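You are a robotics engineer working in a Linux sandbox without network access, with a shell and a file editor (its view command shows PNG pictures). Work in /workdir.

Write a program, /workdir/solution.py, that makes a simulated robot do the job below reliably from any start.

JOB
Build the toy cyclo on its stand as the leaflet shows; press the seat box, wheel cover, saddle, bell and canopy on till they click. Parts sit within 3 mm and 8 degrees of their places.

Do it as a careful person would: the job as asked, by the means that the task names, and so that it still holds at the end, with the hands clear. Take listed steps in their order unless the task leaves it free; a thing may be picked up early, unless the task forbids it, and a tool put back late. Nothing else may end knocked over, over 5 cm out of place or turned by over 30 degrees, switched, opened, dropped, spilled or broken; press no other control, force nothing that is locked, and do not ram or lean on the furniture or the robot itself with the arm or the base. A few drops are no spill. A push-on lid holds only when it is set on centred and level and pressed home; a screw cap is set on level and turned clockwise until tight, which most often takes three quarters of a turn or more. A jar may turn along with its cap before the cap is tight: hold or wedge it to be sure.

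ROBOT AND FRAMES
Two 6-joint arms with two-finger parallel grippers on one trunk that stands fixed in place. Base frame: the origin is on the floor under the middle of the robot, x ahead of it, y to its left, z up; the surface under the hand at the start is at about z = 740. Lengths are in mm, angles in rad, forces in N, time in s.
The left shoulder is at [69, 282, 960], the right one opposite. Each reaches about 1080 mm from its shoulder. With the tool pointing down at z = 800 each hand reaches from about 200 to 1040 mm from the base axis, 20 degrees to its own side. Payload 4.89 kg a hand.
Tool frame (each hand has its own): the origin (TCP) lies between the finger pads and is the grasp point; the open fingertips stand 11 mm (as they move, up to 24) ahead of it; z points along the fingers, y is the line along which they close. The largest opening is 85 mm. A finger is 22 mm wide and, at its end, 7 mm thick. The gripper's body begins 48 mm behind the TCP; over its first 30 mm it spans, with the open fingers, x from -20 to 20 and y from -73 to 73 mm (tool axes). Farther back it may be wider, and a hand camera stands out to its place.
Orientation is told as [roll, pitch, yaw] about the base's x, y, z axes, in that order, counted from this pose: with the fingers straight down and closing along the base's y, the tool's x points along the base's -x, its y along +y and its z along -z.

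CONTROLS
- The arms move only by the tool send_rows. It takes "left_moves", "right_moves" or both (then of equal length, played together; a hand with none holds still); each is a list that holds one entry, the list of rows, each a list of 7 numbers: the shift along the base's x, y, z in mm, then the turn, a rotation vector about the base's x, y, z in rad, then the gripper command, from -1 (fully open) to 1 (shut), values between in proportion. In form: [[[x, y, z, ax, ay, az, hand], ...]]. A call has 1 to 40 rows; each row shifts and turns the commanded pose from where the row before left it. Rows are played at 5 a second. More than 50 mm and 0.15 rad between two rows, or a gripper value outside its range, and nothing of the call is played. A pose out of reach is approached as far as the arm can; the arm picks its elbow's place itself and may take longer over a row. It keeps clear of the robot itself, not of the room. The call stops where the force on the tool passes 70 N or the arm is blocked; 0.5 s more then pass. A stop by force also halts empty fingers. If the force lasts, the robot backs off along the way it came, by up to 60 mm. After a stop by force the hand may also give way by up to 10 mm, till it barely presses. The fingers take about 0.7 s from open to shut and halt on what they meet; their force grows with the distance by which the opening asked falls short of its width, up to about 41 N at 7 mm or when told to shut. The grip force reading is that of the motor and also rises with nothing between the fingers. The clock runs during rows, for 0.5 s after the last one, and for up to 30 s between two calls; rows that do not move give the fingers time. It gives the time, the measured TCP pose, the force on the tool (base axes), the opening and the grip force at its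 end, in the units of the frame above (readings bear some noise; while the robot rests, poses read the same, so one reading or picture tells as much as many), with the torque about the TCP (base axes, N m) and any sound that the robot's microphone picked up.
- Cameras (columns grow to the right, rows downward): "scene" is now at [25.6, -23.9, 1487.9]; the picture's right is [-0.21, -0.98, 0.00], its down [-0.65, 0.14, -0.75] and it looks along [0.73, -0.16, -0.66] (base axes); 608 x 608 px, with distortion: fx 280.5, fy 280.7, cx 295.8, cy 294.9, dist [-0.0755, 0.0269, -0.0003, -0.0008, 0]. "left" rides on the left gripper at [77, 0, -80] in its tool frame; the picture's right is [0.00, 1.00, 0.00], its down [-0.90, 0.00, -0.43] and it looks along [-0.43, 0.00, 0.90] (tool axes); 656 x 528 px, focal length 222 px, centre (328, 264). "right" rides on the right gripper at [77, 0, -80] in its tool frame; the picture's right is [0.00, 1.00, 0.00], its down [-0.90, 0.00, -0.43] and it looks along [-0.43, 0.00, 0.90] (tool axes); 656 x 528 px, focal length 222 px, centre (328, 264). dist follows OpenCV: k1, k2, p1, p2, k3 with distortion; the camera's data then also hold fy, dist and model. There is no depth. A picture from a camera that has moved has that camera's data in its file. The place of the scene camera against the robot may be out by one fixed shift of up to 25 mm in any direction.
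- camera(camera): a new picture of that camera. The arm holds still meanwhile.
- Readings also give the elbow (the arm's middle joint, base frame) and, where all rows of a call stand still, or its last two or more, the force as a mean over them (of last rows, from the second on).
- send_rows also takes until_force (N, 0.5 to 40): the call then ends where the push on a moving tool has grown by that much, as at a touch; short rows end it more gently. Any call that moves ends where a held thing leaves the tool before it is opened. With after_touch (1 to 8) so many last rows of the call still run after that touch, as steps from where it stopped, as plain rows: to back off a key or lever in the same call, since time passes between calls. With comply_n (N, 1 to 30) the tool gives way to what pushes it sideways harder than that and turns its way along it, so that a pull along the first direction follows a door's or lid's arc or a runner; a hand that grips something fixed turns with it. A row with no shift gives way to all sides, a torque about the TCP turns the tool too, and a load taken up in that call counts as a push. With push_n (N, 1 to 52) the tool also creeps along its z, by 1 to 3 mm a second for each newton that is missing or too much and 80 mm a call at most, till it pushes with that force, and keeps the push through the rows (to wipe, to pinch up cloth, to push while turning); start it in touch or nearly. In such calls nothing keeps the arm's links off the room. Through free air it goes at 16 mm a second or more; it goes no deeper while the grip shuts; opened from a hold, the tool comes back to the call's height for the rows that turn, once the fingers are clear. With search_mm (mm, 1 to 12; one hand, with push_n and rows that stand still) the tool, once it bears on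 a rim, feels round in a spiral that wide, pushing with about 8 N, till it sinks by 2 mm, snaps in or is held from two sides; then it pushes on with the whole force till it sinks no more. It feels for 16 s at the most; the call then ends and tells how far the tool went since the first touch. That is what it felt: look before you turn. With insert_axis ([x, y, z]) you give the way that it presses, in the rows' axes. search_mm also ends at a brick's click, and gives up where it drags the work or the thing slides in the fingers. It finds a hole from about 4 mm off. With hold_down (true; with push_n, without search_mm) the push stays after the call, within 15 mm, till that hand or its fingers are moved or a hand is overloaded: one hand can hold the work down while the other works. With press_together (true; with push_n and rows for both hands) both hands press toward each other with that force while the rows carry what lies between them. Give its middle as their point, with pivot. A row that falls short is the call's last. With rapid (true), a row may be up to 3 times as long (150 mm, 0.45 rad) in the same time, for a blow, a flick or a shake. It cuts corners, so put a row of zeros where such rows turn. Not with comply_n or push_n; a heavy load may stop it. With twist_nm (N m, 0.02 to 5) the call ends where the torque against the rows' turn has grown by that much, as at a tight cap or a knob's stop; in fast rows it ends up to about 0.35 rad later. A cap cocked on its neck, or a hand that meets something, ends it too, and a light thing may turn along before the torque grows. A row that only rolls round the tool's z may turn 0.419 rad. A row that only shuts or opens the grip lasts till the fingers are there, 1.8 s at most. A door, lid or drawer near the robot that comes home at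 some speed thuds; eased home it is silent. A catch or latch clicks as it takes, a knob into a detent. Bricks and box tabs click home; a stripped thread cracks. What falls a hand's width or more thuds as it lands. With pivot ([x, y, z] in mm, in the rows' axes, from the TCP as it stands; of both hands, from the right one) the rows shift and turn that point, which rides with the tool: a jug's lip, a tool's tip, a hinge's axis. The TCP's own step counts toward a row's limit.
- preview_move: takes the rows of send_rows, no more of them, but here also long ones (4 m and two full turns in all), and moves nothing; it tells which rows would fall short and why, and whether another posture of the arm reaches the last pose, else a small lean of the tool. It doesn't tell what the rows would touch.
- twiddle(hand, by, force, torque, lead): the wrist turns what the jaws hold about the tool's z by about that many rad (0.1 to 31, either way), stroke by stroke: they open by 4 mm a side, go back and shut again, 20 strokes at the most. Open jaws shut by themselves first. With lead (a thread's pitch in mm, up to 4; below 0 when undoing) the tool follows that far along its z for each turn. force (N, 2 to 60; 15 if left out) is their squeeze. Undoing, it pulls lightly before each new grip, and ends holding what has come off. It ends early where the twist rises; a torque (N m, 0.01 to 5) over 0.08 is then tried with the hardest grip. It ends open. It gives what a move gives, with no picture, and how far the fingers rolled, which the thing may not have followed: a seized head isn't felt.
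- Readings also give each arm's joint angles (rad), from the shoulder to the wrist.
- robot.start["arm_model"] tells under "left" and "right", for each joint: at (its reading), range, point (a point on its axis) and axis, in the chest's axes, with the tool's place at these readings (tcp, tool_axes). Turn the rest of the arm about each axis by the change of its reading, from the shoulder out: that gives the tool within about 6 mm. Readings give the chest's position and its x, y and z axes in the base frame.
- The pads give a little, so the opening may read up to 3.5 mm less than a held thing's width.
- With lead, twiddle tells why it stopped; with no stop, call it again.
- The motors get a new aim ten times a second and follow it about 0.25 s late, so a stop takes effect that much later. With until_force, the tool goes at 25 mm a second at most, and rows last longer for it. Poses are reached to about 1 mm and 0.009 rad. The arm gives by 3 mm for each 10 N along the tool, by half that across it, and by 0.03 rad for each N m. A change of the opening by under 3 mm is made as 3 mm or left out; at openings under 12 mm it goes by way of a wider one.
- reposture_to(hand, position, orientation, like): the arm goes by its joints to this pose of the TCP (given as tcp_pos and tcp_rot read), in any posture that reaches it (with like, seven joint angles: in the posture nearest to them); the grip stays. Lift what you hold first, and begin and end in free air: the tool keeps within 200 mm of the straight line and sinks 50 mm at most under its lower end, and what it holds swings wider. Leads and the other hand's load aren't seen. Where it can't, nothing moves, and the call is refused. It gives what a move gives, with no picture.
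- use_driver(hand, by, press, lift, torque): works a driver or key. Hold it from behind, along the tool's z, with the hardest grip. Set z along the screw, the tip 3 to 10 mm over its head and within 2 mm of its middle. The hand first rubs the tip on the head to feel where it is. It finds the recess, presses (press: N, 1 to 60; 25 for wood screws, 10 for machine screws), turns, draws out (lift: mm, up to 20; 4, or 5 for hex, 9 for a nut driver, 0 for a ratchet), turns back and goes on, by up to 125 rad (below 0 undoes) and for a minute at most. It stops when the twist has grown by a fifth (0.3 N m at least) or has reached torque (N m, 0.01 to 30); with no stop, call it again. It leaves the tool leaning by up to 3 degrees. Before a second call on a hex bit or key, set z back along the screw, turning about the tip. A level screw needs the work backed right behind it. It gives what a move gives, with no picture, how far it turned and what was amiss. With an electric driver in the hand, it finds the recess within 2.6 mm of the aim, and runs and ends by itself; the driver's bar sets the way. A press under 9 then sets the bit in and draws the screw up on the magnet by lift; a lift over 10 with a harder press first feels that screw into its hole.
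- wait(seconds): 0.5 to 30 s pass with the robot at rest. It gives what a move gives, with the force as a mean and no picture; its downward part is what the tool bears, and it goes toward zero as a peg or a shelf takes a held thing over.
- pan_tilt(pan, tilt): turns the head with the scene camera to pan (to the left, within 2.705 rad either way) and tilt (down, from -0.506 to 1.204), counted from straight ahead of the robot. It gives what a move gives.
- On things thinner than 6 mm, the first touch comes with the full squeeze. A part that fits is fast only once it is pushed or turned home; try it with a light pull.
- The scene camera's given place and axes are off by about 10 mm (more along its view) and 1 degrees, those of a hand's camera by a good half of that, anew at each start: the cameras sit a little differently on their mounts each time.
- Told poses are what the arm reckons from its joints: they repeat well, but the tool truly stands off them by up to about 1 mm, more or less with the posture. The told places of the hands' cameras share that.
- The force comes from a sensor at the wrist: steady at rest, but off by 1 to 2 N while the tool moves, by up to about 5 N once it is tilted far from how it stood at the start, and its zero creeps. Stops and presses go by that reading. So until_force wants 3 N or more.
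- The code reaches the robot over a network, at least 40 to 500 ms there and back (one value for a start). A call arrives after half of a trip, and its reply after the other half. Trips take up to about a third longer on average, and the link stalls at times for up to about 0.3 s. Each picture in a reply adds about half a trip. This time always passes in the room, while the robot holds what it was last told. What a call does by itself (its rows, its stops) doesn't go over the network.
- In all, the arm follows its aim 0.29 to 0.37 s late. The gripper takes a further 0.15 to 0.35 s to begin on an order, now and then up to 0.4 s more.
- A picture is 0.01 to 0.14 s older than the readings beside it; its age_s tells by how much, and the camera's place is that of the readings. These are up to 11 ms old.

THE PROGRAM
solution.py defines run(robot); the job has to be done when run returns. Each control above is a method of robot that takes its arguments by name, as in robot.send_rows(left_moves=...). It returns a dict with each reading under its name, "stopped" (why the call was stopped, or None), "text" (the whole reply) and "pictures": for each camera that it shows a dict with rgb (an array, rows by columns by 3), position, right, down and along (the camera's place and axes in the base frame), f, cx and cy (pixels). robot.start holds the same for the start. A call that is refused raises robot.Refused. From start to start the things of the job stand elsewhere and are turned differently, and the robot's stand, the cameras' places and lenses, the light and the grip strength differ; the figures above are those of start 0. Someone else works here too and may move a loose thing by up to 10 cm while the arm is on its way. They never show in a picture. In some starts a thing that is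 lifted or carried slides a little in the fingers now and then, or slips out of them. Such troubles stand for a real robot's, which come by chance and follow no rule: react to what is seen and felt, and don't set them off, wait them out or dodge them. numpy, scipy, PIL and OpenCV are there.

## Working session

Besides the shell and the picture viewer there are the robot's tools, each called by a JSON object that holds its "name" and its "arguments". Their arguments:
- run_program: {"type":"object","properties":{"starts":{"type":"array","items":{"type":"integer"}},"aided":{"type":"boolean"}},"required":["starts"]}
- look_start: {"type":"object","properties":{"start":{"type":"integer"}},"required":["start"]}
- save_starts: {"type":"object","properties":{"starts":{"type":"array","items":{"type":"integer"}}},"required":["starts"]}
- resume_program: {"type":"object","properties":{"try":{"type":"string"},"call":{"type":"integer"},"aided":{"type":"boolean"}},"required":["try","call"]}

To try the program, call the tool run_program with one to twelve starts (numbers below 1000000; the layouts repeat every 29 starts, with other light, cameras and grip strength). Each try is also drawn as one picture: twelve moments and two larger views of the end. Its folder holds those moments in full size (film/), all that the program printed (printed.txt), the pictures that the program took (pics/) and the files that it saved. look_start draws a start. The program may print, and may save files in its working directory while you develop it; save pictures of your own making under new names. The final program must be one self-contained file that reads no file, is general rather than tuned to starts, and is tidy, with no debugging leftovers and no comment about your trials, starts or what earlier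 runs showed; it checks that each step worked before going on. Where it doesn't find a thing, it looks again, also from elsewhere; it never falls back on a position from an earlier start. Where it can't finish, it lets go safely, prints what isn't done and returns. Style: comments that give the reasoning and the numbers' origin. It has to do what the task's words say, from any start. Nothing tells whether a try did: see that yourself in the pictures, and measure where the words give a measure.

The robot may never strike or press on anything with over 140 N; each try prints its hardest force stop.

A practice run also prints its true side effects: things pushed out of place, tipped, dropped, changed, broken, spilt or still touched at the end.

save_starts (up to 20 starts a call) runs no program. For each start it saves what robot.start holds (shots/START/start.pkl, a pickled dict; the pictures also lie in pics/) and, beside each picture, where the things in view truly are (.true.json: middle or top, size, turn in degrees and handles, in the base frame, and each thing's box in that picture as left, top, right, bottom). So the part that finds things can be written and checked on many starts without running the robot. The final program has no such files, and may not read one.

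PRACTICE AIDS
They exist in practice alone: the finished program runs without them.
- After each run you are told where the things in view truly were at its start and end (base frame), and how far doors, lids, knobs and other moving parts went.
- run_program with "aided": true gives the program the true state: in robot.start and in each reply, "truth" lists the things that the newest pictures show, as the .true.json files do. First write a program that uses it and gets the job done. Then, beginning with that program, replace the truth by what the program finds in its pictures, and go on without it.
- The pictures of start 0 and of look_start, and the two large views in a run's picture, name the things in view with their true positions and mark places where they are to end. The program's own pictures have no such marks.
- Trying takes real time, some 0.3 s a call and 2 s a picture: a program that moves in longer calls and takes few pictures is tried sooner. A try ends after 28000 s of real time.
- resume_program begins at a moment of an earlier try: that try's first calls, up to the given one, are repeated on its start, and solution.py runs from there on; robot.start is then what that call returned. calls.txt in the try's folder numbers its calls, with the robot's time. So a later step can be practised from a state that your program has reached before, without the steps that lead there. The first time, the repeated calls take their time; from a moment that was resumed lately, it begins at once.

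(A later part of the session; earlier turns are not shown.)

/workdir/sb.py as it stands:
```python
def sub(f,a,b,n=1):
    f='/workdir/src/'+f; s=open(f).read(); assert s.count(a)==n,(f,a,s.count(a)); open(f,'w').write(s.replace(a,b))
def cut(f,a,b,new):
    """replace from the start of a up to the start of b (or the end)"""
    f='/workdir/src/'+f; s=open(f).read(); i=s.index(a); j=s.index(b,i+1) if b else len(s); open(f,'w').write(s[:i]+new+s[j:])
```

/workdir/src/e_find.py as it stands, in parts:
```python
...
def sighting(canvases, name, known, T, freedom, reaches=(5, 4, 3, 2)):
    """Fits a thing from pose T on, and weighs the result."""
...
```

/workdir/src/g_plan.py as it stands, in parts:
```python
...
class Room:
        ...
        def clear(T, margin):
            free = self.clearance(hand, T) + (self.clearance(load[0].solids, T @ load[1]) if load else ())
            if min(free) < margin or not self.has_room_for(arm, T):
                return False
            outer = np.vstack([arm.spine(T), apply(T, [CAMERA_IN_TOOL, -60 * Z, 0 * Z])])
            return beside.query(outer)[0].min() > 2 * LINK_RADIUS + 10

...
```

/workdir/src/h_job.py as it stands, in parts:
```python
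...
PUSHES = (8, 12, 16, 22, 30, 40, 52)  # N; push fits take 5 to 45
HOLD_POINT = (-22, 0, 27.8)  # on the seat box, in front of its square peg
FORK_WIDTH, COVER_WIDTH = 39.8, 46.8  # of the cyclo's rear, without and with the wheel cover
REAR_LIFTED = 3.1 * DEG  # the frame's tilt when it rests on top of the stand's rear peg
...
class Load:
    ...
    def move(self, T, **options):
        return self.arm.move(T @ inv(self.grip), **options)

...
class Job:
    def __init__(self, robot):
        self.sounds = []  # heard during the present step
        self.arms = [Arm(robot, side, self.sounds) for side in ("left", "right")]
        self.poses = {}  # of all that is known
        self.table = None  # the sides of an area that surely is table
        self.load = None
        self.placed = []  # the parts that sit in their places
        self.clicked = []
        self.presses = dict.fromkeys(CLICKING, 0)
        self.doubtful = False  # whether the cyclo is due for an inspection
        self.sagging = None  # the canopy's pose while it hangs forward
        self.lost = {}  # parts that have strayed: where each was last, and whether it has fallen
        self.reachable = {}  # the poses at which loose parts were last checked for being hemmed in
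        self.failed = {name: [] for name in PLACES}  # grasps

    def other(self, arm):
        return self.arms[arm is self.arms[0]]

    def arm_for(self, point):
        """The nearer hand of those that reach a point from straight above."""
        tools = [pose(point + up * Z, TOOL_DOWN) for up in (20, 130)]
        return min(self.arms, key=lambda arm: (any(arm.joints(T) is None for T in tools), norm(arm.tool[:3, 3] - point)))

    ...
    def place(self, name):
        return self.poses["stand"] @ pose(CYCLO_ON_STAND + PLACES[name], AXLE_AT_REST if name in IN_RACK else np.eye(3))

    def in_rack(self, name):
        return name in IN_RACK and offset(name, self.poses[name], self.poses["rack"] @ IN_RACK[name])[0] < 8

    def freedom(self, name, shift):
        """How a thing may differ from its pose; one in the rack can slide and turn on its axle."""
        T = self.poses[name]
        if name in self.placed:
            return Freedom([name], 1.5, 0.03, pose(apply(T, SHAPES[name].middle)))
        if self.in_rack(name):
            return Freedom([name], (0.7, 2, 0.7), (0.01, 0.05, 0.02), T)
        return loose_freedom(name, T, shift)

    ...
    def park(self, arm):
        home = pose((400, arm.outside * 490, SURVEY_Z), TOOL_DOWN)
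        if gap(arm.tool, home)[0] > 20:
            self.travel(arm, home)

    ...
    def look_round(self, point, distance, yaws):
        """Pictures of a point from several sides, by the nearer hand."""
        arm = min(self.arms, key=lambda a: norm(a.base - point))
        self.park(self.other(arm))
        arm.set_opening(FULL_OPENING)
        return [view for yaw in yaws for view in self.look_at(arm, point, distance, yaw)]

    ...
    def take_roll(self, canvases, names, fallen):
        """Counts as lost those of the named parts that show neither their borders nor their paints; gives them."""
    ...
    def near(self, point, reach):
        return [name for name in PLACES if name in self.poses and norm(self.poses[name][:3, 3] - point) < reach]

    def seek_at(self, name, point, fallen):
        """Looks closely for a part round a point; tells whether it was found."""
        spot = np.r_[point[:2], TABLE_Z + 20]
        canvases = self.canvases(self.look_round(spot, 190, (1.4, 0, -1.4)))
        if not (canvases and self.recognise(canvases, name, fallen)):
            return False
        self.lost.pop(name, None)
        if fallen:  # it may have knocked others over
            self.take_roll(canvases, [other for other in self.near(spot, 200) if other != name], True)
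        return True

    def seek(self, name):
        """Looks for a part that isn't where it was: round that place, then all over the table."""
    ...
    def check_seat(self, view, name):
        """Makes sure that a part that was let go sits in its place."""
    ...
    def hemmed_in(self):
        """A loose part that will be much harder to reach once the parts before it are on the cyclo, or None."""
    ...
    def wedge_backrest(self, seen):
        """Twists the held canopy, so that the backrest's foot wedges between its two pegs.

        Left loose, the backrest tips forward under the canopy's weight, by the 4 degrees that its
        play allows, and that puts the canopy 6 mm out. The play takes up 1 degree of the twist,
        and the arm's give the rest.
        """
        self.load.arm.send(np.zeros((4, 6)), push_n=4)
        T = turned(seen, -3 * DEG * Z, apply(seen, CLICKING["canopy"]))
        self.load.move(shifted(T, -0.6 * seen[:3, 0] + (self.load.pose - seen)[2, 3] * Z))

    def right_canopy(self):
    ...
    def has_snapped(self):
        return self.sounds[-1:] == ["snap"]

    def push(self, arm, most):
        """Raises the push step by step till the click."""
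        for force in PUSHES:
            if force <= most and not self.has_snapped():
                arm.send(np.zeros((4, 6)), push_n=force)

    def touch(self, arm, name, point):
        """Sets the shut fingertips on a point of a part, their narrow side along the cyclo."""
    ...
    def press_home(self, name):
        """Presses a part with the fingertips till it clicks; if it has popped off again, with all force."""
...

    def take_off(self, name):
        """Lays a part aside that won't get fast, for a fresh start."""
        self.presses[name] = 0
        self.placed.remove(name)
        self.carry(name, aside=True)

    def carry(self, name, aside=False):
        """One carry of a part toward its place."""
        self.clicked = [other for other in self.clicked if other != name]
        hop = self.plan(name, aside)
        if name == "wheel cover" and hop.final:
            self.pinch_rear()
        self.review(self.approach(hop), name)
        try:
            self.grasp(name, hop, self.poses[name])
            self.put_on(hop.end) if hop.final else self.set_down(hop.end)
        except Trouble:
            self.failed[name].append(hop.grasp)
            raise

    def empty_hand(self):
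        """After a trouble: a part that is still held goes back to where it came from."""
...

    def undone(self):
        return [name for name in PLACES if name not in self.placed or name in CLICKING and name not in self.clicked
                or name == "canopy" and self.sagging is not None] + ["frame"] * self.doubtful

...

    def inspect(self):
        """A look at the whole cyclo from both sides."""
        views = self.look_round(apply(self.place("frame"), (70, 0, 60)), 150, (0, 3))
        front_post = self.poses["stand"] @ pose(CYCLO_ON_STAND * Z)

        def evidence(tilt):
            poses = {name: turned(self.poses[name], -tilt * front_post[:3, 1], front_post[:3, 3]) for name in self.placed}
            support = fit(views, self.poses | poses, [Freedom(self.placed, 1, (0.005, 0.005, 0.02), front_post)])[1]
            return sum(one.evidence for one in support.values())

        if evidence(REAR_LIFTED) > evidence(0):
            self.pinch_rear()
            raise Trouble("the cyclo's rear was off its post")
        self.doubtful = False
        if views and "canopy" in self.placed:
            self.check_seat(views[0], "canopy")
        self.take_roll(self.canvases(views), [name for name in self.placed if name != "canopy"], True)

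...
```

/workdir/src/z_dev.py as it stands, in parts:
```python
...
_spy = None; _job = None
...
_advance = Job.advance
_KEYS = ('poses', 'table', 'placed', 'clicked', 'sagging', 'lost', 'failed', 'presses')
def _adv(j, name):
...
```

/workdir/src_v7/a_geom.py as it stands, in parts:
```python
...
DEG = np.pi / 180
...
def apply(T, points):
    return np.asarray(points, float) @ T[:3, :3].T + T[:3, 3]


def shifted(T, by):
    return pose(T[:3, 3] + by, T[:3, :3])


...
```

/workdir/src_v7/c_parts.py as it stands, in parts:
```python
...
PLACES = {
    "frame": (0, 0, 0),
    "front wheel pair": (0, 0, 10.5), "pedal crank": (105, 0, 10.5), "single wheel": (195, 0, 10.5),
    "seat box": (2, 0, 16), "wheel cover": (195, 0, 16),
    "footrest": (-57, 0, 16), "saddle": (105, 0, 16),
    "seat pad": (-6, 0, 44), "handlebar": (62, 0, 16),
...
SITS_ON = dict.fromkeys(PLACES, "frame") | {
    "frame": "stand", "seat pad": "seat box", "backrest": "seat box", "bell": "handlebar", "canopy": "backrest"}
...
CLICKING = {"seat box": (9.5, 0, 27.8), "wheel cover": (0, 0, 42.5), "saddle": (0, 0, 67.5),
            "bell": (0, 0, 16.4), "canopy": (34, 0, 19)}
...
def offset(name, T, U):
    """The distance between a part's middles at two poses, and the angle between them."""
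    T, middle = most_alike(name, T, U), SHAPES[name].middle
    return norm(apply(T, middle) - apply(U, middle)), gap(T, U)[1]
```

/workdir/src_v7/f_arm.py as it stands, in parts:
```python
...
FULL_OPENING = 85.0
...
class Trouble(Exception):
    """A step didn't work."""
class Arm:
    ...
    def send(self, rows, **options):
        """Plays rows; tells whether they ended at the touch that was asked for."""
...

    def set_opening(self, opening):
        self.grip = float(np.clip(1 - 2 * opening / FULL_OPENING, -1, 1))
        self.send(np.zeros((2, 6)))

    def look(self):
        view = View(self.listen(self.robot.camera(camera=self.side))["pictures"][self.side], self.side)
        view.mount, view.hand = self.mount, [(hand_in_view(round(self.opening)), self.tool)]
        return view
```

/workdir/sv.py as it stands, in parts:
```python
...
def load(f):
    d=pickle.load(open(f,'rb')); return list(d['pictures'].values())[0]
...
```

```bash
cd /workdir && for r in 020_start59 020_start67 031_start89 031_start92 032_start99; do echo == $r; grep -B3 -A9 "pop" runs/$r/printed.txt | cut -c1-220 | tail -22; done; cat src/g_plan.py
```

```text
== 020_start59
canopy: the canopy isn't where it was
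   [355] find canopy (3 views, 1, 1s) area 0.79 edges 0.84/808 [911.4 199.1 739.8] [ -0.   -0.  -92.9] mid [911. 199. 749.] {'centre': [911.0, 199.0, 749.0], 'yaw': -93.0, 'tilt': 0}
[355] canopy: left FINAL w=53.8 open 74/74 tilt 0/0 cost 1.3 at [911. 199.] (0.2s)
   HEARD 375 snap, pop 22
   HEARD 376 snap 30
   [381] seat canopy [-6.24  0.04 -2.89] [ 0.3  -5.14  0.1 ] sup 0.96/461
   [384] seat canopy [-6.46 -0.13 -2.55] [ 0.18 -3.5   0.04] sup 0.95/433
   [394] seat canopy [-6.44 -0.62 -2.86] [-0.04 -4.19  0.04] sup 0.96/428
   [397] seat canopy [-6.25 -0.61 -2.98] [ 0.32 -4.86  0.02] sup 0.97/435
   [407] seat canopy [-6.55 -0.64 -2.76] [-0.12 -4.12  0.02] sup 0.96/427
   [410] seat canopy [-6.08 -0.78 -3.24] [ 0.28 -5.16  0.09] sup 0.97/434
   [420] seat canopy [-6.51 -0.13 -2.64] [-0.3  -4.55  0.04] sup 0.97/434
   [423] seat canopy [-6.47 -0.19 -2.36] [ 0.19 -4.2   0.05] sup 0.96/434
== 020_start67
   HEARD 191 snap 30
footrest: no grasp reaches the footrest
   [203] find footrest (3 views, 7t, 5s) area 0.75 edges 0.76/205 [ 769.5 -303.3  740. ] [   0.3    0.5 -109.4] mid [ 771. -300.  760.] {'centre': [771.0, -300.0, 760.0], 'yaw': -109.0, 'tilt': 0}
footrest: no grasp reaches the footrest
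   [210] find footrest (3 views, 7t, 7s) area 0.78 edges 0.75/206 [ 769.7 -303.3  739.8] [   0.5    0.4 -109.4] mid [ 771. -300.  760.] {'centre': [771.0, -300.0, 760.0], 'yaw': -109.0, 'tilt': 0}
footrest: no grasp reaches the footrest
   [217] find footrest (3 views, 7t, 5s) area 0.78 edges 0.76/207 [ 769.5 -303.4  740.5] [   0.3    0.6 -109.1] mid [ 771. -300.  761.] {'centre': [771.0, -300.0, 760.0], 'yaw': -109.0, 'tilt': 0}
[217] footrest: right FINAL w=53.6 open 74/74 tilt 1/0 cost 5.5 at [ 769. -303.] (1.4s)
--
[370] backrest: right FINAL w=53.8 open 74/74 tilt 0/0 cost 0.9 at [ 749. -420.] (0.1s)
   [388] seat backrest [-0.28  0.26  0.12] [ 0.07  0.48 -0.23] sup 0.42/93
[388] canopy: right FINAL w=53.8 open 74/74 tilt 0/0 cost 1.5 at [772. 106.] (1.1s)
   HEARD 409 snap, pop 30
   HEARD 410 snap 2
   [414] seat canopy [-4.38 -0.31 -1.39] [-0.29 -1.78  0.09] sup 0.95/458
   [417] seat canopy [-4.09 -0.31 -2.04] [-0.04 -2.98  0.05] sup 0.96/437
   [427] seat canopy [-2.76 -0.6  -1.35] [-0.52 -2.47  0.39] sup 0.95/435
   [430] seat canopy [-2.79 -0.5  -1.44] [ 0.07 -2.36  0.53] sup 0.95/436
   [440] seat canopy [-0.73 -0.46 -0.69] [-0.14 -0.78  0.1 ] sup 0.96/532
   [443] seat canopy [-0.43 -0.23 -0.71] [-0.58 -0.06  0.48] sup 0.95/336
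The cyclo is built.
calls 446 sim 1205s real 1364s off: ['front wheel pair [ 1.4 -1.   0.4] tilt 45', 'pedal crank [ 1.4 -1.   0.4] tilt 15', 'single wheel [ 1.4 -1.   0.4] tilt 15']
== 031_start89
canopy: the canopy isn't where it was
   [372] find canopy (3 views, 1, 1s) area 0.87 edges 0.85/767 [725.8 -38.2 739.8] [ -0.   -0.  -79.9] mid [726. -38. 749.] {'centre': [726.0, -38.0, 749.0], 'yaw': -80.0, 'tilt': 0}
[372] canopy: left FINAL w=53.8 open 74/74 tilt 0/0 cost 1.5 at [726. -38.] (0.1s)
   HEARD 392 snap, pop 22
   HEARD 393 snap 30
   [398] seat canopy [-0.4   0.67 -0.83] [ 0.25 -1.05 -0.65] sup 0.95/544
   [401] seat canopy [-0.39  0.36 -0.72] [-0.21  0.05 -0.01] sup 0.95/318
The cyclo is built.
calls 404 sim 992s real 1142s off: ['single wheel [-1.  -1.2  0.9] tilt 15']
== 031_start92
[321] backrest: right FINAL w=53.8 open 74/74 tilt 0/0 cost 1.0 at [ 658. -209.] (0.1s)
[340] canopy: left FINAL w=53.8 open 68/74 tilt 0/0 cost 1.6 at [695.  25.] (0.6s)
   [357] touch 4 N at [ 0.41 -0.41  5.73]
   HEARD 362 snap, pop 22
   HEARD 363 snap 30
   [368] seat canopy [-0.48  0.05 -1.61] [-0.46 -0.33  0.1 ] sup 0.95/344
   [371] seat canopy [-0.05  0.22  0.21] [-0.3  -0.21 -0.81] sup 0.93/305
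The cyclo is built.
calls 374 sim 818s real 972s off: []
== 032_start99
   [188] find wheel cover (3 views, 3t, 5s) area 0.96 edges 0.82/291 [ 608.8 -307.2  740.3] [-0.7  0.1 94.1] mid [ 609. -307.  761.] {'centre': [608.0, -307.0, 761.0], 'yaw': 94.0, 'tilt': 0}
[188] wheel cover: right FINAL w=46.8 open 67/67 tilt 1/0 cost 1.0 at [ 609. -307.] (0.1s)
   HEARD 220 snap 22
   HEARD 221 pop 
wheel cover: the wheel cover isn't fast
   HEARD 236 snap 30
   HEARD 238 pop 
wheel cover: the wheel cover isn't fast
   HEARD 253 snap 30
   HEARD 255 pop 
wheel cover: the wheel cover isn't fast
[256] wheel cover: right via [ 605. -350.  740.] [  0.   0. -45.] w=46.8 open 67/67 tilt 0/0 cost 1.0 at [ 670. -163.] (0.3s)
[278] wheel cover: right FINAL w=46.8 open 67/67 tilt 0/0 cost 1.0 at [ 605. -350.] (0.0s)
   HEARD 309 snap 22
[311] footrest: right FINAL w=53.6 open 74/74 tilt 0/0 cost 1.5 at [ 516. -121.] (0.2s)
   [326] grip [-0.1   0.16  0.03] [-0.    0.01 -0.05] shift [ 0.15 -0.29  0.16] sup 0.43/31 0.43/31 0.02/-29 0.08/-36 0.12/-39 0.01/-64 of 53
[331] saddle: right via [ 527.8 -300.   740. ] [  0.   0. 180.] w=43.2 open 63/63 tilt 46/45 cost 6.8 at [ 551. -236.] (0.8s)
   STOP 341 stopped in row 22 (right hand): the held thing left the tool; the commanded pose is now the measured [ 550.1 -236.2  781. ] [  88.8  -10.4 -113.1]
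saddle: stopped in row 22 (right hand): the held thing left the tool; the commanded pose is now the measured one


# ----------------------------------------------------------------------------
# Planning grasps and ways
# ----------------------------------------------------------------------------

def across_disc(y, diameter, bites):
    """Pinches on a disc's rim, for when it has fallen on its side."""
    return [((0, y, 0), rot(k * 30 * DEG * Y) @ X, diameter, bites, 2) for k in range(6)]


# Per part, the pairs of faces that the pads can take: a point between them, the closing axis,
# the width, how far the fingertips may reach past that point (best first), and a cost.
PINCHES = {
    "frame": [((55, 0, 8), Y, 21.8, (4, 0), 0), ((20, 0, 8), Y, 53.8, (4, 0), 1), ((105, 0, 8), Y, 21.8, (4,), 4),
              ((77.5, 0, 8), Z, 15.9, (8, 2), 4), ((2, 0, 8), Z, 15.9, (-8,), 4)],
    "single wheel": [((0, 0, 0), Y, 9.3, (-16, -23, -28), 0)] + across_disc(0, 79.8, (4, 1)),
    "pedal crank": [((0, 0, 0), Y, 36, (-3, -5.5, -7.5), 0)] + across_disc(15, 27.8, (3,)) + across_disc(-15, 27.8, (3,)),
    "front wheel pair": [pinch for y in (50, -50)
                         for pinch in [((0, y, 0), Y, 9.3, (-16, -23, -28), 0)] + across_disc(y, 79.8, (4,))],
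    "seat box": [((0, 0, 14), Y, 53.6, (4, -2, -7), 0), ((0, 0, 14), X, 67.6, (4, -2, -7), 0.2)],
    "wheel cover": [((0, 0, 22), Y, 46.8, (8, 0, -8), 0), ((0, 0, 21.2), Z, 42.5, (4, -4), 3)]
                   + [((x, 0, 13), Y, 46.8, (8,), 2) for x in (28, -28)],
    "footrest": [((0, 0, 8), Y, 53.6, (4, 0), 0), ((-14, 0, 26), Y, 53.6, (11, 5), 1.5), ((0, 0, 8), X, 31.8, (4,), 2)]
                + [((-17.4, y, 29), unit(np.array((0.93, 0, 0.37))), 5.8, (6, 2), 3) for y in (0, 17, -17)],
    "saddle": [((-2.2, 0, 62), X, 43.2, (9, 4, 1), 0), ((0, 0, 7), X, 37.8, (4, 1), 0.3),
               ((0, 0, 7), Y, 19.8, (4, 1), 0.3), ((0, 0, 33), X, 10, (5,), 2), ((0, 0, 33), Y, 10, (5,), 2)],
    "seat pad": [((0, 0, 8.5), axis, 49.6, (4.5, 0, -5), 0) for axis in (Y, X)],
    "handlebar": [((0, 0, 74), X, 19.8, (12, 4), 0)] + [((0, 0, z), axis, 19.8, (8, 4, 0), cost)
                                                      for axis in (X, Y) for z, cost in ((45, 1), (20, 2))],
    "bell": [((0, 0, 7), rot(k * 30 * DEG * Z) @ Y, 17.9, (4.5, 2, 0), 0) for k in range(6)],
    "backrest": [((0, 0, 65), Y, 53.8, (12, 4, 0, -4), 0), ((0, 0, 73), X, 13.8, (6,), 0.5),
                 ((0, 0, 40), Y, 53.8, (4, 0, -4), 1), ((-2.5, 0, 44), X, 18.7, (4, -10), 2)],
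    "canopy": [((30, 0, 9.5), Y, 53.8, (6, 2, -4), 0), ((0, 0, 9.5), Y, 53.8, (6, 2, -4), 2),
               ((-28, 0, 9.5), Y, 53.8, (6, 2, -4), 4), ((34, 0, 9.5), Z, 19, (4, -10), 3)],
}
STEEPEST_TILT = 62 * DEG  # beyond this the wrist meets the table
STEEPEST_LEAN = 35 * DEG  # of the closing axis out of the level
FINAL_TILT_WEIGHT = 3  # seen aslant, a held part's lean is unsure by degrees, and then it binds on its pegs
TALLEST = 90.0  # of the loose parts
LOOK_BACK = 70.0  # from this far a part lies in the middle of the hand's picture
SLIDE = 24.0  # a part that slides farther than this in the fingers leaves them
PLAY = (10, 7, 5, 3.5, 2.5)  # by how much each open finger may stand off the part, best first


class Grasp(NamedTuple):
    tool: np.ndarray  # in the part's axes
    width: float
    cost: float
    rough: bool = False  # then the part may turn as the fingers shut


class Stop(NamedTuple):
    """An arm with a grasp at one pose of the part."""
    part: np.ndarray
    opening: float
    out: np.ndarray  # the way that the open hand comes and goes
    cost: float


class Hop(NamedTuple):
    """One carry of a part: to its place (final), or to the table for another grasp."""
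    arm: Arm
    grasp: Grasp
    start: Stop
    end: Stop
    final: bool
    cost: float


@functools.cache
def grasps(name):
    """Each pinch from all round; set off sideways, a tilted pad gets deeper with its corner."""
    found = []
    for point, axis, width, bites, cost in PINCHES[name]:
        for angle, (rank, bite), aside in itertools.product(np.arange(48) * 7.5 * DEG, enumerate(bites), (0, 6, -6)):
            ahead = rot(angle * axis) @ (-Z if abs(axis[2]) < 0.01 else Y)
            for y in (axis, -axis):
                axes = np.c_[np.cross(y, ahead), y, ahead]
                tool = pose(point + axes @ (aside, 0, bite - fingertip(width)), axes)
                found.append(Grasp(tool, width, cost + 0.4 * rank + 0.1 * abs(aside)))
    return found


def rough_grasps(name, T):
    """Pinches from about above on whatever sticks out of a part that lies askew or hemmed in."""
    shape, found = SHAPES[name], []
    for yaw, lean in itertools.product(np.arange(24) * 15 * DEG, (0 * X, 0.5 * Y, -0.5 * Y, 0.35 * X, -0.35 * X)):
        axes = T[:3, :3].T @ rot(yaw * Z) @ rot(lean) @ TOOL_DOWN
        points, weight_at = shape.points @ axes, shape.weight_at @ axes
        for x in np.arange(points[:, 0].min() - 4, points[:, 0].max() + 5, 5):
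            band = points[abs(points[:, 0] - x) < 11]
            for bite in (6, 9, 13, 20, 30) if len(band) else ():
                tip = band[:, 2].min() + bite
                taken = band[band[:, 2] < tip]
                low, high = taken[:, 1].min(), taken[:, 1].max()
                # Both pads have to bear well within their rims and face to face, or they squeeze the part out.
                inner = taken[(abs(taken[:, 0] - x) < 8.5) & (taken[:, 2] < tip - 2.5)]
                a, b = inner[inner[:, 1] < low + 0.6], inner[inner[:, 1] > high - 0.6]
                if len(a) and len(b) and 5 < (width := high - low) < FULL_OPENING - 8:
                    if (slant := norm((a.mean(0) - b.mean(0))[::2]) / width) < 0.5:
                        tool = pose(axes @ (x, (low + high) / 2, tip - fingertip(width)), axes)
                        found.append(Grasp(tool, width, 4 * slant + 12 / bite + abs(x - weight_at[0]) / 15, True))
    return found


def way_out(tool):
    """The most upward direction in which open fingers slide off what lies between them."""
    return unit(Z - tool[2, 1] * tool[:3, 1])


def tilt_cost(tools, widths):
    """A tool that points straight down is best; endless if it tilts too far or a fingertip meets the table."""
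    x, y, z, height = np.moveaxis(tools[..., 2, :], -1, 0)
    lowest = height + fingertip(widths) * z - 11 * np.abs(x) - (widths / 2 + 7) * np.abs(y)
    tilt = np.arccos(np.clip(-z, -1, 1))
    usable = (tilt < STEEPEST_TILT) & (np.abs(y) < np.sin(STEEPEST_LEAN)) & (lowest > TABLE_Z + 1.8)
    return np.where(usable, (tilt / (35 * DEG)) ** 2 + tilt / (60 * DEG), np.inf)


def leaning(name, rest):
    """Poses on an edge from which a part falls onto the side that it lies on at rest."""
    shape, poses = SHAPES[name], []
    for axis in [axis for axis in np.vstack([rest[:3, :3].T, -rest[:3, :3].T]) if abs(axis[2]) < 0.1]:
        tilted = [turned(rest, k * DEG * axis, apply(rest, shape.middle)) for k in range(90)]
        tilted = [shifted(T, (TABLE_Z - apply(T, shape.corners)[:, 2].min()) * Z) for T in tilted]
        balanced = np.argmax(np.diff([apply(T, shape.weight_at)[2] for T in tilted[10:]]) < 0) + 10
        poses += [tilted[int(share * balanced)] for share in (0.6, 0.94)]
    return poses


class Room:
    """What the arms have to keep clear of: the table, the things on it, and the wall behind."""

    def __init__(self, poses):
        self.points = np.asfortranarray(np.vstack([apply(T, SHAPES[name].points) for name, T in poses.items()]))
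        self.tree, self.stops = cKDTree(self.points), {}
        self.wall = apply(poses["leaflet"], SHAPES["leaflet"].corners)[:, 0].max() + 30  # it stands before the wall

    def clearance(self, solids, T):
        """From the things and the wall, and from the table."""
        corners = apply(T, np.vstack([s.corners for s in solids]))
        near = within(self.points, corners.min(0) - 30, corners.max(0) + 30)
        return min(clearance(solids, T, near), self.wall - corners[:, 0].max()), corners[:, 2].min() - TABLE_Z

    def has_room_for(self, arm, T, spare=8):
        spine = arm.spine(T)
        return (spine is not None and self.tree.query(spine, distance_upper_bound=100)[0].min() > LINK_RADIUS + 8
                and spine[:, 2].min() > TABLE_Z + LINK_RADIUS + spare and spine[:, 0].max() < self.wall - LINK_RADIUS)

    def rise(self, name, part):
        """How far above this pose a part is clear of everything, even if it slides in the fingers."""
        clear = (up for up in range(16, 110, 3) if min(self.clearance(SHAPES[name].solids, shifted(part, up * Z))) > 11)
        return next(clear, 110) + SLIDE - 11

    def sidestep(self, load):
        """The level shift after which a held part has a free way up; it may have fallen under something."""
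        bodies = (SHAPES[load.name].solids, load.pose), (hand_solids(round(load.arm.opening)), load.arm.tool)

        def free(by):
            return min(self.clearance(solids, shifted(T, by + 2 * Z))[0] for solids, T in bodies)

        least = min(free(0), 2) - 0.5
        steps = [length * rot(k * 30 * DEG * Z) @ X for length in (6, 12, 20, 30, 45) for k in range(12)]
        for by in [0 * X] + steps if least > -1.5 else ():  # else it sits on its pegs
            if all(free(k / 5 * by) > least for k in range(6)) and all(free(by + up * Z) > 1.5 for up in range(4, 110, 5)):
                return by
        return 0 * X

    def stop(self, arm, name, grasp, part):
        """How and at what cost an arm can take or leave a part there; None if it can't."""
        tool = part @ grasp.tool
        across = max(-arm.outside * tool[1, 3], 0)  # into the other arm's half, where that one waits
        if across > 330 or arm.joints(tool) is None:
            return None
        shut, own = hand_solids(round(grasp.width)), apply(part, SHAPES[name].points)
        things, table = self.clearance(shut, tool)
        # A closer look may tilt the hand by 5 degrees more, which takes the wrist 22 mm nearer the table.
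        if min(things, table) < 1.2 or clearance(shut, tool, own) < -0.6 or not self.has_room_for(arm, tool, 26):
            return None
        # From above if that will do; else, as under the handlebar's bar, along the fingers.
        for out in [way_out(tool)] + [-tool[:3, 2]] * int(tool[2, 2] > -0.95):
            options = []
            for play in PLAY if arm.joints(shifted(tool, LOOK_BACK * out)) is not None else ():
                opening = min(grasp.width + 2 * play, FULL_OPENING)
                hand, free = hand_solids(round(opening)), min(things + 2, play + 1)
                for up in (0, 12, 25, 45, 70, 110):
                    T = shifted(tool, up * out)
                    free = min(free, self.clearance(hand, T)[0], clearance(hand, T, own, play) + 1)
                    if free < 1.2:
                        break
                else:
                    options.append((free, opening))
                    if free >= min(things + 2, play):
                        break
            if options:
                free, opening = max(options)
                return Stop(part, opening, out, 5 / free + across / 400)
        return None

    def best_hop(self, arms, name, start, ends, worst=np.inf, final=False, failed=(), rough=False):
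        """The cheapest carry from start to one of the ends, trying the least tilted grasps first."""
        options = rough_grasps(name, start) if rough else grasps(name)
        if not ends or not options:
            return None
        tools, widths, costs, _ = map(np.array, zip(*options))
        for grasp in failed:  # those within 25 degrees of a failed one cost more
            costs += 0.7 * ((tools[:, :3, :3] * grasp.tool[:3, :3]).sum((1, 2)) > 2.8)
        costs = (tilt_cost(start @ tools, widths) + costs
                 + (FINAL_TILT_WEIGHT if final else 1) * np.array([tilt_cost(end @ tools, widths) for end in ends]))
        best = None
        for e, g in zip(*np.unravel_index(costs.argsort(None), costs.shape)):
            if costs[e, g] + 0.9 >= worst:  # each stop adds at least 0.45 for its clearance
                break
            for arm in arms:
                stops = []
                for part in (start, ends[e]):
                    # A part's turned likenesses share their stops.
                    key = arm.side, options[g].width, (np.round(np.r_[part @ tools[g], part[2:]], 3) + 0).tobytes()
                    if key not in self.stops and all(stops):
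                        self.stops[key] = self.stop(arm, name, options[g], part)
                    stops.append(self.stops.get(key) and self.stops[key]._replace(part=part))
                if all(stops) and (cost := costs[e, g] + stops[0].cost + stops[1].cost) < worst:
                    best, worst = Hop(arm, options[g], *stops, final, cost), cost
        return best

    def way(self, arm, goal, other, load=None):
        """Poses up, across and down to a goal, as low as is safe; None if there is no way.

        load is a held shape with its pose in the tool's axes.
        """
        hand, start = hand_solids(round(arm.opening)), arm.tool
        beside = cKDTree(np.vstack([other.spine(other.tool), apply(other.tool, [CAMERA_IN_TOOL, -60 * Z, 0 * Z])]))

        def clear(T, margin):
            free = self.clearance(hand, T) + (self.clearance(load[0].solids, T @ load[1]) if load else ())
            if min(free) < margin or not self.has_room_for(arm, T):
                return False
            outer = np.vstack([arm.spine(T), apply(T, [CAMERA_IN_TOOL, -60 * Z, 0 * Z])])
            return beside.query(outer)[0].min() > 2 * LINK_RADIUS + 10

        def raised(T, height):
            """Above T, drawn in toward the shoulder if the arm is too short for that."""
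            inward = unit((arm.base - T[:3, 3]) * (1, 1, 0))
            above = [shifted(T, (height - T[2, 3]) * Z + pull * inward) for pull in range(0, 161, 20)]
            return next((U for U in above if arm.joints(U, slack=0.03) is not None), None)

        # The empty hand passes above all that someone may have moved; a load stays low, lest it fall far.
        lowest = max(start[2, 3], goal[2, 3], 0 if load else TABLE_Z + TALLEST + 40)
        margin = SLIDE + 6 if load else 22
        wedged = not clear(start, 0.5)  # then straight up is the way out in any case
        for height in np.arange(lowest, TABLE_Z + 420, 20):
            a, b = raised(start, height), raised(goal, height)
            if a is None or b is None:
                continue
            across, up, down = arm.swing(a, b), line(start, a, 30), line(b, goal, 30)
            if all(clear(T, margin) for T in [a] + across) and all(clear(T, 0.5) for T in ([] if wedged else up) + down):
                return up + across + down
        return None
```

```bash
cd /workdir && python3 - <<'E'
import pickle,glob
for f in sorted(glob.glob('runs/039_start98/look*.pkl')):
    n=int(f[-7:-4])
    if n in (564,574,648,655,659,666,675,678,689,705,720,866) or 640<n<700:
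        d=pickle.load(open(f,'rb')); t=d['truth']
        print(n,[(k,t[k]['centre'],t[k].get('tilt')) for k in ('cyclo frame','seat box','seat pad','bell','backrest','canopy') if k in t])
E
python3 - <<'E'
import pickle
d=pickle.load(open('/workdir/runs/039_start98/look689.pkl','rb')); print(d['truth']['seat box'])
E
grep -n "heard" -r runs/016_start51/printed.txt | head -3; grep -n "snap" runs/016_start51/printed.txt | head
```

```text
564 [('cyclo frame', [770.0, -144.0, 797.0], 0), ('seat box', [770.0, -70.0, 819.0], 0), ('seat pad', [770.0, -62.0, 837.0], 0), ('bell', [770.0, -130.0, 889.0], 0), ('backrest', [1009.0, -320.0, 749.0], 90), ('canopy', [966.0, 89.0, 749.0], 0)]
574 [('cyclo frame', [770.0, -144.0, 797.0], 0), ('seat box', [770.0, -70.0, 819.0], 0), ('seat pad', [770.0, -62.0, 837.0], 0), ('bell', [770.0, -130.0, 888.0], 0), ('backrest', [1009.0, -320.0, 749.0], 90), ('canopy', [966.0, 89.0, 749.0], 0)]
641 [('cyclo frame', [770.0, -144.0, 797.0], 0), ('seat box', [770.0, -70.0, 819.0], 0), ('seat pad', [770.0, -62.0, 837.0], 0), ('bell', [770.0, -130.0, 888.0], 0), ('backrest', [604.0, -100.0, 813.0], 1), ('canopy', [966.0, 89.0, 749.0], 0)]
648 [('cyclo frame', [770.0, -144.0, 797.0], 0), ('seat box', [770.0, -70.0, 819.0], 0), ('seat pad', [770.0, -62.0, 837.0], 0), ('bell', [770.0, -130.0, 888.0], 0), ('backrest', [605.0, -100.0, 784.0], 0), ('canopy', [966.0, 89.0, 749.0], 0)]
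651 [('cyclo frame', [770.0, -144.0, 797.0], 0), ('seat box', [770.0, -70.0, 819.0], 0), ('seat pad', [770.0, -62.0, 837.0], 0), ('bell', [770.0, -130.0, 888.0], 0), ('backrest', [605.0, -100.0, 784.0], 0), ('canopy', [966.0, 89.0, 749.0], 0)]
655 [('cyclo frame', [770.0, -144.0, 797.0], 0), ('seat box', [770.0, -70.0, 819.0], 0), ('seat pad', [770.0, -62.0, 837.0], 0), ('bell', [770.0, -130.0, 888.0], 0), ('backrest', [770.0, -95.0, 913.0], 0), ('canopy', [966.0, 89.0, 749.0], 0)]
658 [('cyclo frame', [770.0, -144.0, 797.0], 0), ('seat box', [770.0, -70.0, 819.0], 0), ('seat pad', [770.0, -62.0, 837.0], 0), ('bell', [770.0, -130.0, 888.0], 0), ('backrest', [770.0, -95.0, 886.0], 0), ('canopy', [966.0, 89.0, 749.0], 0)]
663 [('cyclo frame', [770.0, -145.0, 797.0], 0), ('seat box', [770.0, -70.0, 819.0], 0), ('seat pad', [770.0, -63.0, 837.0], 0), ('bell', [770.0, -130.0, 888.0], 0), ('backrest', [770.0, -95.0, 873.0], 0), ('canopy', [966.0, 89.0, 749.0], 0)]
667 [('cyclo frame', [770.0, -145.0, 797.0], 0), ('seat box', [770.0, -70.0, 819.0], 0), ('seat pad', [770.0, -63.0, 837.0], 0), ('bell', [770.0, -130.0, 888.0], 0), ('backrest', [770.0, -95.0, 873.0], 0), ('canopy', [966.0, 89.0, 749.0], 0)]
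670 [('cyclo frame', [770.0, -145.0, 797.0], 0), ('seat box', [770.0, -70.0, 819.0], 0), ('seat pad', [770.0, -63.0, 837.0], 0), ('bell', [770.0, -130.0, 888.0], 0), ('backrest', [770.0, -95.0, 873.0], 0), ('canopy', [966.0, 89.0, 749.0], 0)]
675 [('cyclo frame', [770.0, -145.0, 797.0], 0), ('seat box', [770.0, -70.0, 819.0], 0), ('seat pad', [770.0, -63.0, 837.0], 0), ('bell', [770.0, -130.0, 888.0], 0), ('backrest', [770.0, -95.0, 873.0], 0), ('canopy', [771.0, -63.0, 953.0], 0)]
678 [('cyclo frame', [770.0, -145.0, 797.0], 0), ('seat box', [770.0, -70.0, 819.0], 0), ('seat pad', [770.0, -63.0, 837.0], 0), ('bell', [770.0, -130.0, 888.0], 0), ('backrest', [770.0, -95.0, 873.0], 0), ('canopy', [770.0, -64.0, 930.0], 0)]
689 [('cyclo frame', [770.0, -145.0, 797.0], 0), ('seat box', [770.0, -70.0, 820.0], 0), ('seat pad', [770.0, -62.0, 838.0], 0), ('bell', [770.0, -130.0, 888.0], 0), ('backrest', [770.0, -94.0, 874.0], 1), ('canopy', [771.0, -62.0, 919.0], 1)]
705 [('cyclo frame', [770.0, -145.0, 797.0], 0), ('seat box', [770.0, -70.0, 820.0], 0), ('seat pad', [770.0, -62.0, 838.0], 0), ('bell', [770.0, -130.0, 888.0], 0), ('backrest', [770.0, -93.0, 874.0], 2), ('canopy', [771.0, -60.0, 918.0], 2)]
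720 [('cyclo frame', [770.0, -145.0, 797.0], 0), ('seat box', [770.0, -70.0, 820.0], 0), ('seat pad', [770.0, -62.0, 838.0], 0), ('bell', [770.0, -130.0, 888.0], 0), ('backrest', [770.0, -92.0, 874.0], 4), ('canopy', [771.0, -57.0, 917.0], 4)]
866 [('cyclo frame', [771.0, -144.0, 797.0], 0), ('seat box', [770.0, -70.0, 820.0], 0), ('seat pad', [771.0, -61.0, 838.0], 0), ('bell', [771.0, -129.0, 888.0], 0), ('backrest', [770.0, -91.0, 874.0], 4), ('canopy', [770.0, -57.0, 917.0], 4)]
{'name': 'seat box', 'centre': [770.0, -70.0, 820.0], 'size': [68.0, 54.0, 38.0], 'yaw': -91.0, 'tilt': 0, 'foot_top_z': [801.0, 839.0]}
25:heard: snap
49:heard: pop
25:heard: snap
```

```bash
cd /workdir && cp -r src src_v8 && cat sb.py && python3 - <<'E'
from sb import *
sub('src/z_dev.py', "'lost', 'failed', 'presses')", "'lost', 'presses', 'suspects')")
sub('src/h_job.py', """        self.clicked = []
""", """        self.clicked = []
        self.suspects = []  # clicked parts, of which one has popped off again
""")
sub('src/h_job.py', """            self.take_roll(canvases, [other for other in self.near(spot, 200) if other != name], True)
""", """            spared = {name} | {"canopy"} & set(self.placed)  # that may sag, and is looked at in the end
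            self.take_roll(canvases, [other for other in self.near(spot, 200) if other not in spared], True)
""")
sub('src/h_job.py', """        if self.in_rack(name):
            seen = sighting(""", """        if self.in_rack(name) or offset(name, planned, self.place(name))[0] < 3:
            seen = sighting(""")
sub('src/h_job.py', """        self.load.arm.send(np.zeros((4, 6)), push_n=4)
""", """        self.load.arm.bear_down(4)
""")
sub('src/h_job.py', """                arm.send(np.zeros((4, 6)), push_n=force)
""", """                arm.bear_down(force)
""")
sub('src/f_arm.py', """    def set_opening(self""", '''    def bear_down(self, force, **options):
        """Pushes straight down, however the tool is tilted; a slanting push would lever parts off."""
        self.send(np.zeros((4, 6)), push_n=force, insert_axis=[0, 0, -1], **options)

    def set_opening(self''')
E
grep -n "def press_home" -A 45 src/h_job.py | head -5
```

```text
def sub(f,a,b,n=1):
    f='/workdir/src/'+f; s=open(f).read(); assert s.count(a)==n,(f,a,s.count(a)); open(f,'w').write(s.replace(a,b))
def cut(f,a,b,new):
    """replace from the start of a up to the start of b (or the end)"""
    f='/workdir/src/'+f; s=open(f).read(); i=s.index(a); j=s.index(b,i+1) if b else len(s); open(f,'w').write(s[:i]+new+s[j:])
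608:    def press_home(self, name):
609-        """Presses a part with the fingertips till it clicks; if it has popped off again, with all force."""
610-        arm = self.arm_for(apply(self.place(name), CLICKING[name]))
611-        pressing = []
612-        try:Traceback (most recent call last):
  File "<stdin>", line 2, in <module>
  File "/workdir/sb.py", line 2, in sub
    f='/workdir/src/'+f; s=open(f).read(); assert s.count(a)==n,(f,a,s.count(a)); open(f,'w').write(s.replace(a,b))
                           ~~~~^^^
FileNotFoundError: [Errno 2] No such file or directory: '/workdir/src/src/z_dev.py'
```

```bash
cd /workdir && python3 - <<'E'
from sb import *
sub('z_dev.py', "'lost', 'failed', 'presses')", "'lost', 'presses', 'suspects')")
sub('h_job.py', """        self.clicked = []
""", """        self.clicked = []
        self.suspects = []  # clicked parts of which one has popped off again, the likeliest first
""")
sub('h_job.py', """            self.take_roll(canvases, [other for other in self.near(spot, 200) if other != name], True)
""", """            spared = {name} | {"canopy"} & set(self.placed)  # which may sag, and is looked at in the end
            self.take_roll(canvases, [other for other in self.near(spot, 200) if other not in spared], True)
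""")
sub('h_job.py', """        if self.in_rack(name):
            seen = sighting(""", """        if self.in_rack(name) or offset(name, planned, self.place(name))[0] < 3:
            seen = sighting(""")
sub('h_job.py', """        self.load.arm.send(np.zeros((4, 6)), push_n=4)
""", """        self.load.arm.bear_down(4)
""")
sub('h_job.py', """                arm.send(np.zeros((4, 6)), push_n=force)
""", """                arm.bear_down(force)
""")
sub('f_arm.py', """    def set_opening(self""", '''    def bear_down(self, force, **options):
        """Pushes straight down, however the tool is tilted; a slanting push would lever parts off."""
        self.send(np.zeros((4, 6)), push_n=force, insert_axis=[0, 0, -1], **options)

    def set_opening(self''')
cut('h_job.py', "    def press_home(self", "    def take_off(", '''    def press_home(self, name):
        """Presses a part with the fingertips till it clicks; if it has popped off before, with all force."""
        arm = self.arm_for(apply(self.place(name), CLICKING[name]))
        pressing = []
        try:
            if name == "wheel cover":
                # It lies 63 mm behind the stand's rear post, so a push on it would lever the frame's front up.
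                holder = min(self.arms, key=lambda a: a.outside * self.poses["stand"][1, 0])
                arm = self.other(holder)
                pressing.append(holder)
                held = "canopy" if "canopy" in self.placed else "seat box"
                point, force = COUNTERHOLDS[held]
                self.touch(holder, held, point)
                holder.bear_down(force, hold_down=True)
            else:
                self.park(self.other(arm))
            pressing.append(arm)
            self.touch(arm, name, CLICKING[name])
            self.push(arm, max(PUSHES))
            if self.presses[name] and self.has_snapped():
                arm.bear_down(max(PUSHES))
        finally:
            for one in reversed(pressing):
                one.move(shifted(one.tool, 60 * Z), step=12)
        if name in self.suspects and not self.sounds:  # it had stayed fast
            self.suspects.remove(name)
            return
        self.presses[name] += 1
        if "snap" not in self.sounds or name == "canopy":
            arm.set_opening(FULL_OPENING)
            self.check_seat(arm.look(), name)
        if not self.has_snapped():
            raise Trouble(f"the {name} isn't fast")

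''')
sub('h_job.py', """HOLD_POINT = (-22, 0, 27.8)  # on the seat box, in front of its square peg
""", """# Where and how hard to hold the cyclo's front down: on the seat box before its square peg, or over the backrest.
COUNTERHOLDS = {"seat box": ((-22, 0, 27.8), 25), "canopy": (CLICKING["canopy"], 36)}
""")
sub('h_job.py', """        self.clicked = [other for other in self.clicked if other != name]
        hop =""", """        self.clicked = [other for other in self.clicked if other != name]
        self.suspects = [other for other in self.suspects if other != name]
        hop =""")
cut('h_job.py', "    def undone(self", "    def inspect(", '''    def box_is_covered(self):
        return any(SITS_ON[name] == "seat box" for name in self.placed)

    def undone(self):
        """The parts that need a step, in order. A covered seat box can only be pressed through the canopy."""
        due = [name for name in PLACES if name not in self.placed or name in CLICKING and name not in self.clicked
               or name == "canopy" and self.sagging is not None]
        return (due + self.suspects if self.box_is_covered() else self.suspects + due) + ["frame"] * self.doubtful

    def advance(self, name):
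        """The next step for a part."""
        if self.load:
            self.empty_hand()
        elif self.lost or name not in self.poses:
            self.seek(next(iter(self.lost), name))
        elif self.doubtful:
            self.inspect()
        elif name not in self.placed:
            distance, angle = offset(name, self.poses[name], self.place(name))
            if distance < (9 if name == "canopy" else 2.5) and angle < (7 if name == "canopy" else 4) * DEG:
                self.poses[name] = self.place(name)
                self.placed.append(name)
            elif early := self.hemmed_in():
                self.carry(early, aside=True)
            else:
                self.carry(name)
        elif name == "canopy" and name in self.clicked and self.sagging is not None:
            self.right_canopy()
        elif self.presses[name] < 3 or name == "seat box" and self.box_is_covered():
            self.press_home(name)
        else:
            self.take_off(name)

    def book_sounds(self, name):
        """A snap has fastened the part in hand; a pop doesn't tell which part it has freed."""
        for sound in self.sounds:
            if sound == "pop":
                likeliest = [name] * (name in self.clicked) + ["canopy"] * self.box_is_covered() + self.clicked[::-1]
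                self.suspects = [one for one in dict.fromkeys(likeliest) if one != "seat box" or not self.box_is_covered()]
            elif sound == "snap" and name in CLICKING and name not in self.clicked:
                self.clicked.append(name)
            elif sound == "snap":
                self.suspects = []
        self.sounds.clear()

''')
E
cat > ex.py <<'E'
_withdraw = Job.withdraw
def _w(j):
    _withdraw(j)
    for k in range(4):
        j.look_round(apply(j.place("frame"), (70, 0, 60)), 150, (0,))
        print('wait', _spy.t, [(n, _spy.truth[n]['centre'], _spy.truth[n]['tilt']) for n in ('seat box', 'backrest', 'canopy')])
        _spy.wait(seconds=30)
Job.withdraw = _w
E
ls runs/039_start98/state*; python3 res.py 039 663 ex.py
```

```text
runs/039_start98/state513.pkl
runs/039_start98/state520.pkl
runs/039_start98/state537.pkl
runs/039_start98/state544.pkl
runs/039_start98/state564.pkl
runs/039_start98/state571.pkl
runs/039_start98/state574.pkl
runs/039_start98/state581.pkl
runs/039_start98/state598.pkl
runs/039_start98/state605.pkl
runs/039_start98/state621.pkl
runs/039_start98/state628.pkl
runs/039_start98/state645.pkl
runs/039_start98/state663.pkl
runs/039_start98/state689.pkl
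runs/039_start98/state705.pkl
runs/039_start98/state720.pkl
runs/039_start98/state724.pkl
runs/039_start98/state731.pkl
runs/039_start98/state745.pkl
runs/039_start98/state760.pkl
runs/039_start98/state775.pkl
runs/039_start98/state779.pkl
runs/039_start98/state786.pkl
runs/039_start98/state822.pkl
runs/039_start98/state836.pkl
runs/039_start98/state851.pkl
runs/039_start98 ['frame', 'front wheel pair', 'pedal crank', 'single wheel', 'seat box', 'wheel cover', 'footrest', 'saddle', 'seat pad', 'handlebar', 'bell', 'backrest']
```

{"name": "resume_program", "arguments": {"try": "039_start98", "call": 663, "aided": true}}

```text
start 98: the program ran to its end; ended at 2098 s after 188 calls; force stops 0; side effects: none; picture: runs/041_start98/film.png
truly, at the start (base frame, mm): cyclo frame middle [668.0, 25.0, 753.0], turned -123.0 degrees; front wheel pair middle [915.0, 224.0, 786.0], turned -90.0 degrees; pedal crank middle [725.0, 226.0, 786.0], turned -90.0 degrees; single wheel middle [810.0, 226.0, 786.0], turned -90.0 degrees; footrest middle [944.0, -23.0, 760.0], turned -26.0 degrees; handlebar middle [931.0, -517.0, 784.0], turned -95.0 degrees; seat pad middle [675.0, -307.0, 748.0], turned 87.0 degrees; backrest middle [978.0, -328.0, 784.0], turned 17.0 degrees; seat box middle [894.0, -399.0, 759.0], turned -49.0 degrees; wheel cover middle [901.0, -133.0, 761.0], turned -169.0 degrees; saddle middle [873.0, -674.0, 753.0], turned 84.0 degrees; bell middle [716.0, -577.0, 748.0], turned -137.0 degrees; canopy middle [966.0, 89.0, 749.0], turned -4.0 degrees
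truly, at the end (base frame, mm): cyclo frame middle [770.0, -145.0, 797.0], turned -90.0 degrees; front wheel pair middle [770.0, -69.0, 795.0], turned -90.0 degrees; pedal crank middle [769.0, -173.0, 795.0], turned 87.0 degrees; single wheel middle [769.0, -263.0, 795.0], turned -91.0 degrees; footrest middle [771.0, -8.0, 820.0], turned -90.0 degrees; handlebar middle [770.0, -130.0, 844.0], turned -90.0 degrees; seat pad middle [770.0, -63.0, 836.0], turned 180.0 degrees; backrest middle [771.0, -95.0, 872.0], turned -91.0 degrees; seat box middle [770.0, -70.0, 819.0], turned -90.0 degrees; wheel cover middle [769.0, -263.0, 821.0], turned -90.0 degrees; saddle middle [770.0, -171.0, 834.0], turned -89.0 degrees; bell middle [770.0, -130.0, 888.0], turned 97.0 degrees; canopy middle [771.0, -63.0, 918.0], turned -91.0 degrees
[663] canopy: left FINAL w=53.8 open 74/74 tilt 22/22 cost 4.8 at [967.  89.] (0.1s)
   HEARD 683 snap 22
   [688] seat canopy [-0.63  0.27 -0.27] [-0.07 -0.24 -0.71] sup 0.93/547
frame: the cyclo's rear was off its post
frame: the cyclo's rear was off its post
frame: the cyclo's rear was off its post
frame: the cyclo's rear was off its post
frame: the cyclo's rear was off its post
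frame: the cyclo's rear was off its post
frame: the cyclo's rear was off its post
frame: the cyclo's rear was off its post
frame: the cyclo's rear was off its post
frame: the cyclo's rear was off its post
frame: the cyclo's rear was off its post
   [813] seat canopy [-3.18  0.65 -1.7 ] [-0.42 -1.66  0.47] sup 0.95/323
   [819] seat canopy [-2.97 -0.19 -1.94] [-0.16 -1.95  0.  ] sup 0.96/346
   [829] seat canopy [-0.31  0.05 -1.05] [-0.53  0.05 -0.13] sup 0.96/348
   [832] seat canopy [-0.35  0.57 -0.62] [-0.53  0.12 -0.24] sup 0.96/306
wait 1967.2 [('seat box', [770.0, -70.0, 819.0], 0), ('backrest', [771.0, -95.0, 872.0], 0), ('canopy', [771.0, -63.0, 918.0], 0)]
wait 2000.5 [('seat box', [770.0, -70.0, 819.0], 0), ('backrest', [771.0, -95.0, 872.0], 0), ('canopy', [771.0, -63.0, 918.0], 0)]
wait 2033.7 [('seat box', [770.0, -70.0, 819.0], 0), ('backrest', [771.0, -95.0, 872.0], 0), ('canopy', [771.0, -63.0, 918.0], 0)]
wait 2067.0 [('seat box', [770.0, -70.0, 819.0], 0), ('backrest', [771.0, -95.0, 872.0], 0), ('canopy', [771.0, -63.0, 918.0], 0)]
The cyclo is built.
calls 851 sim 2098s real 326s off: []
```

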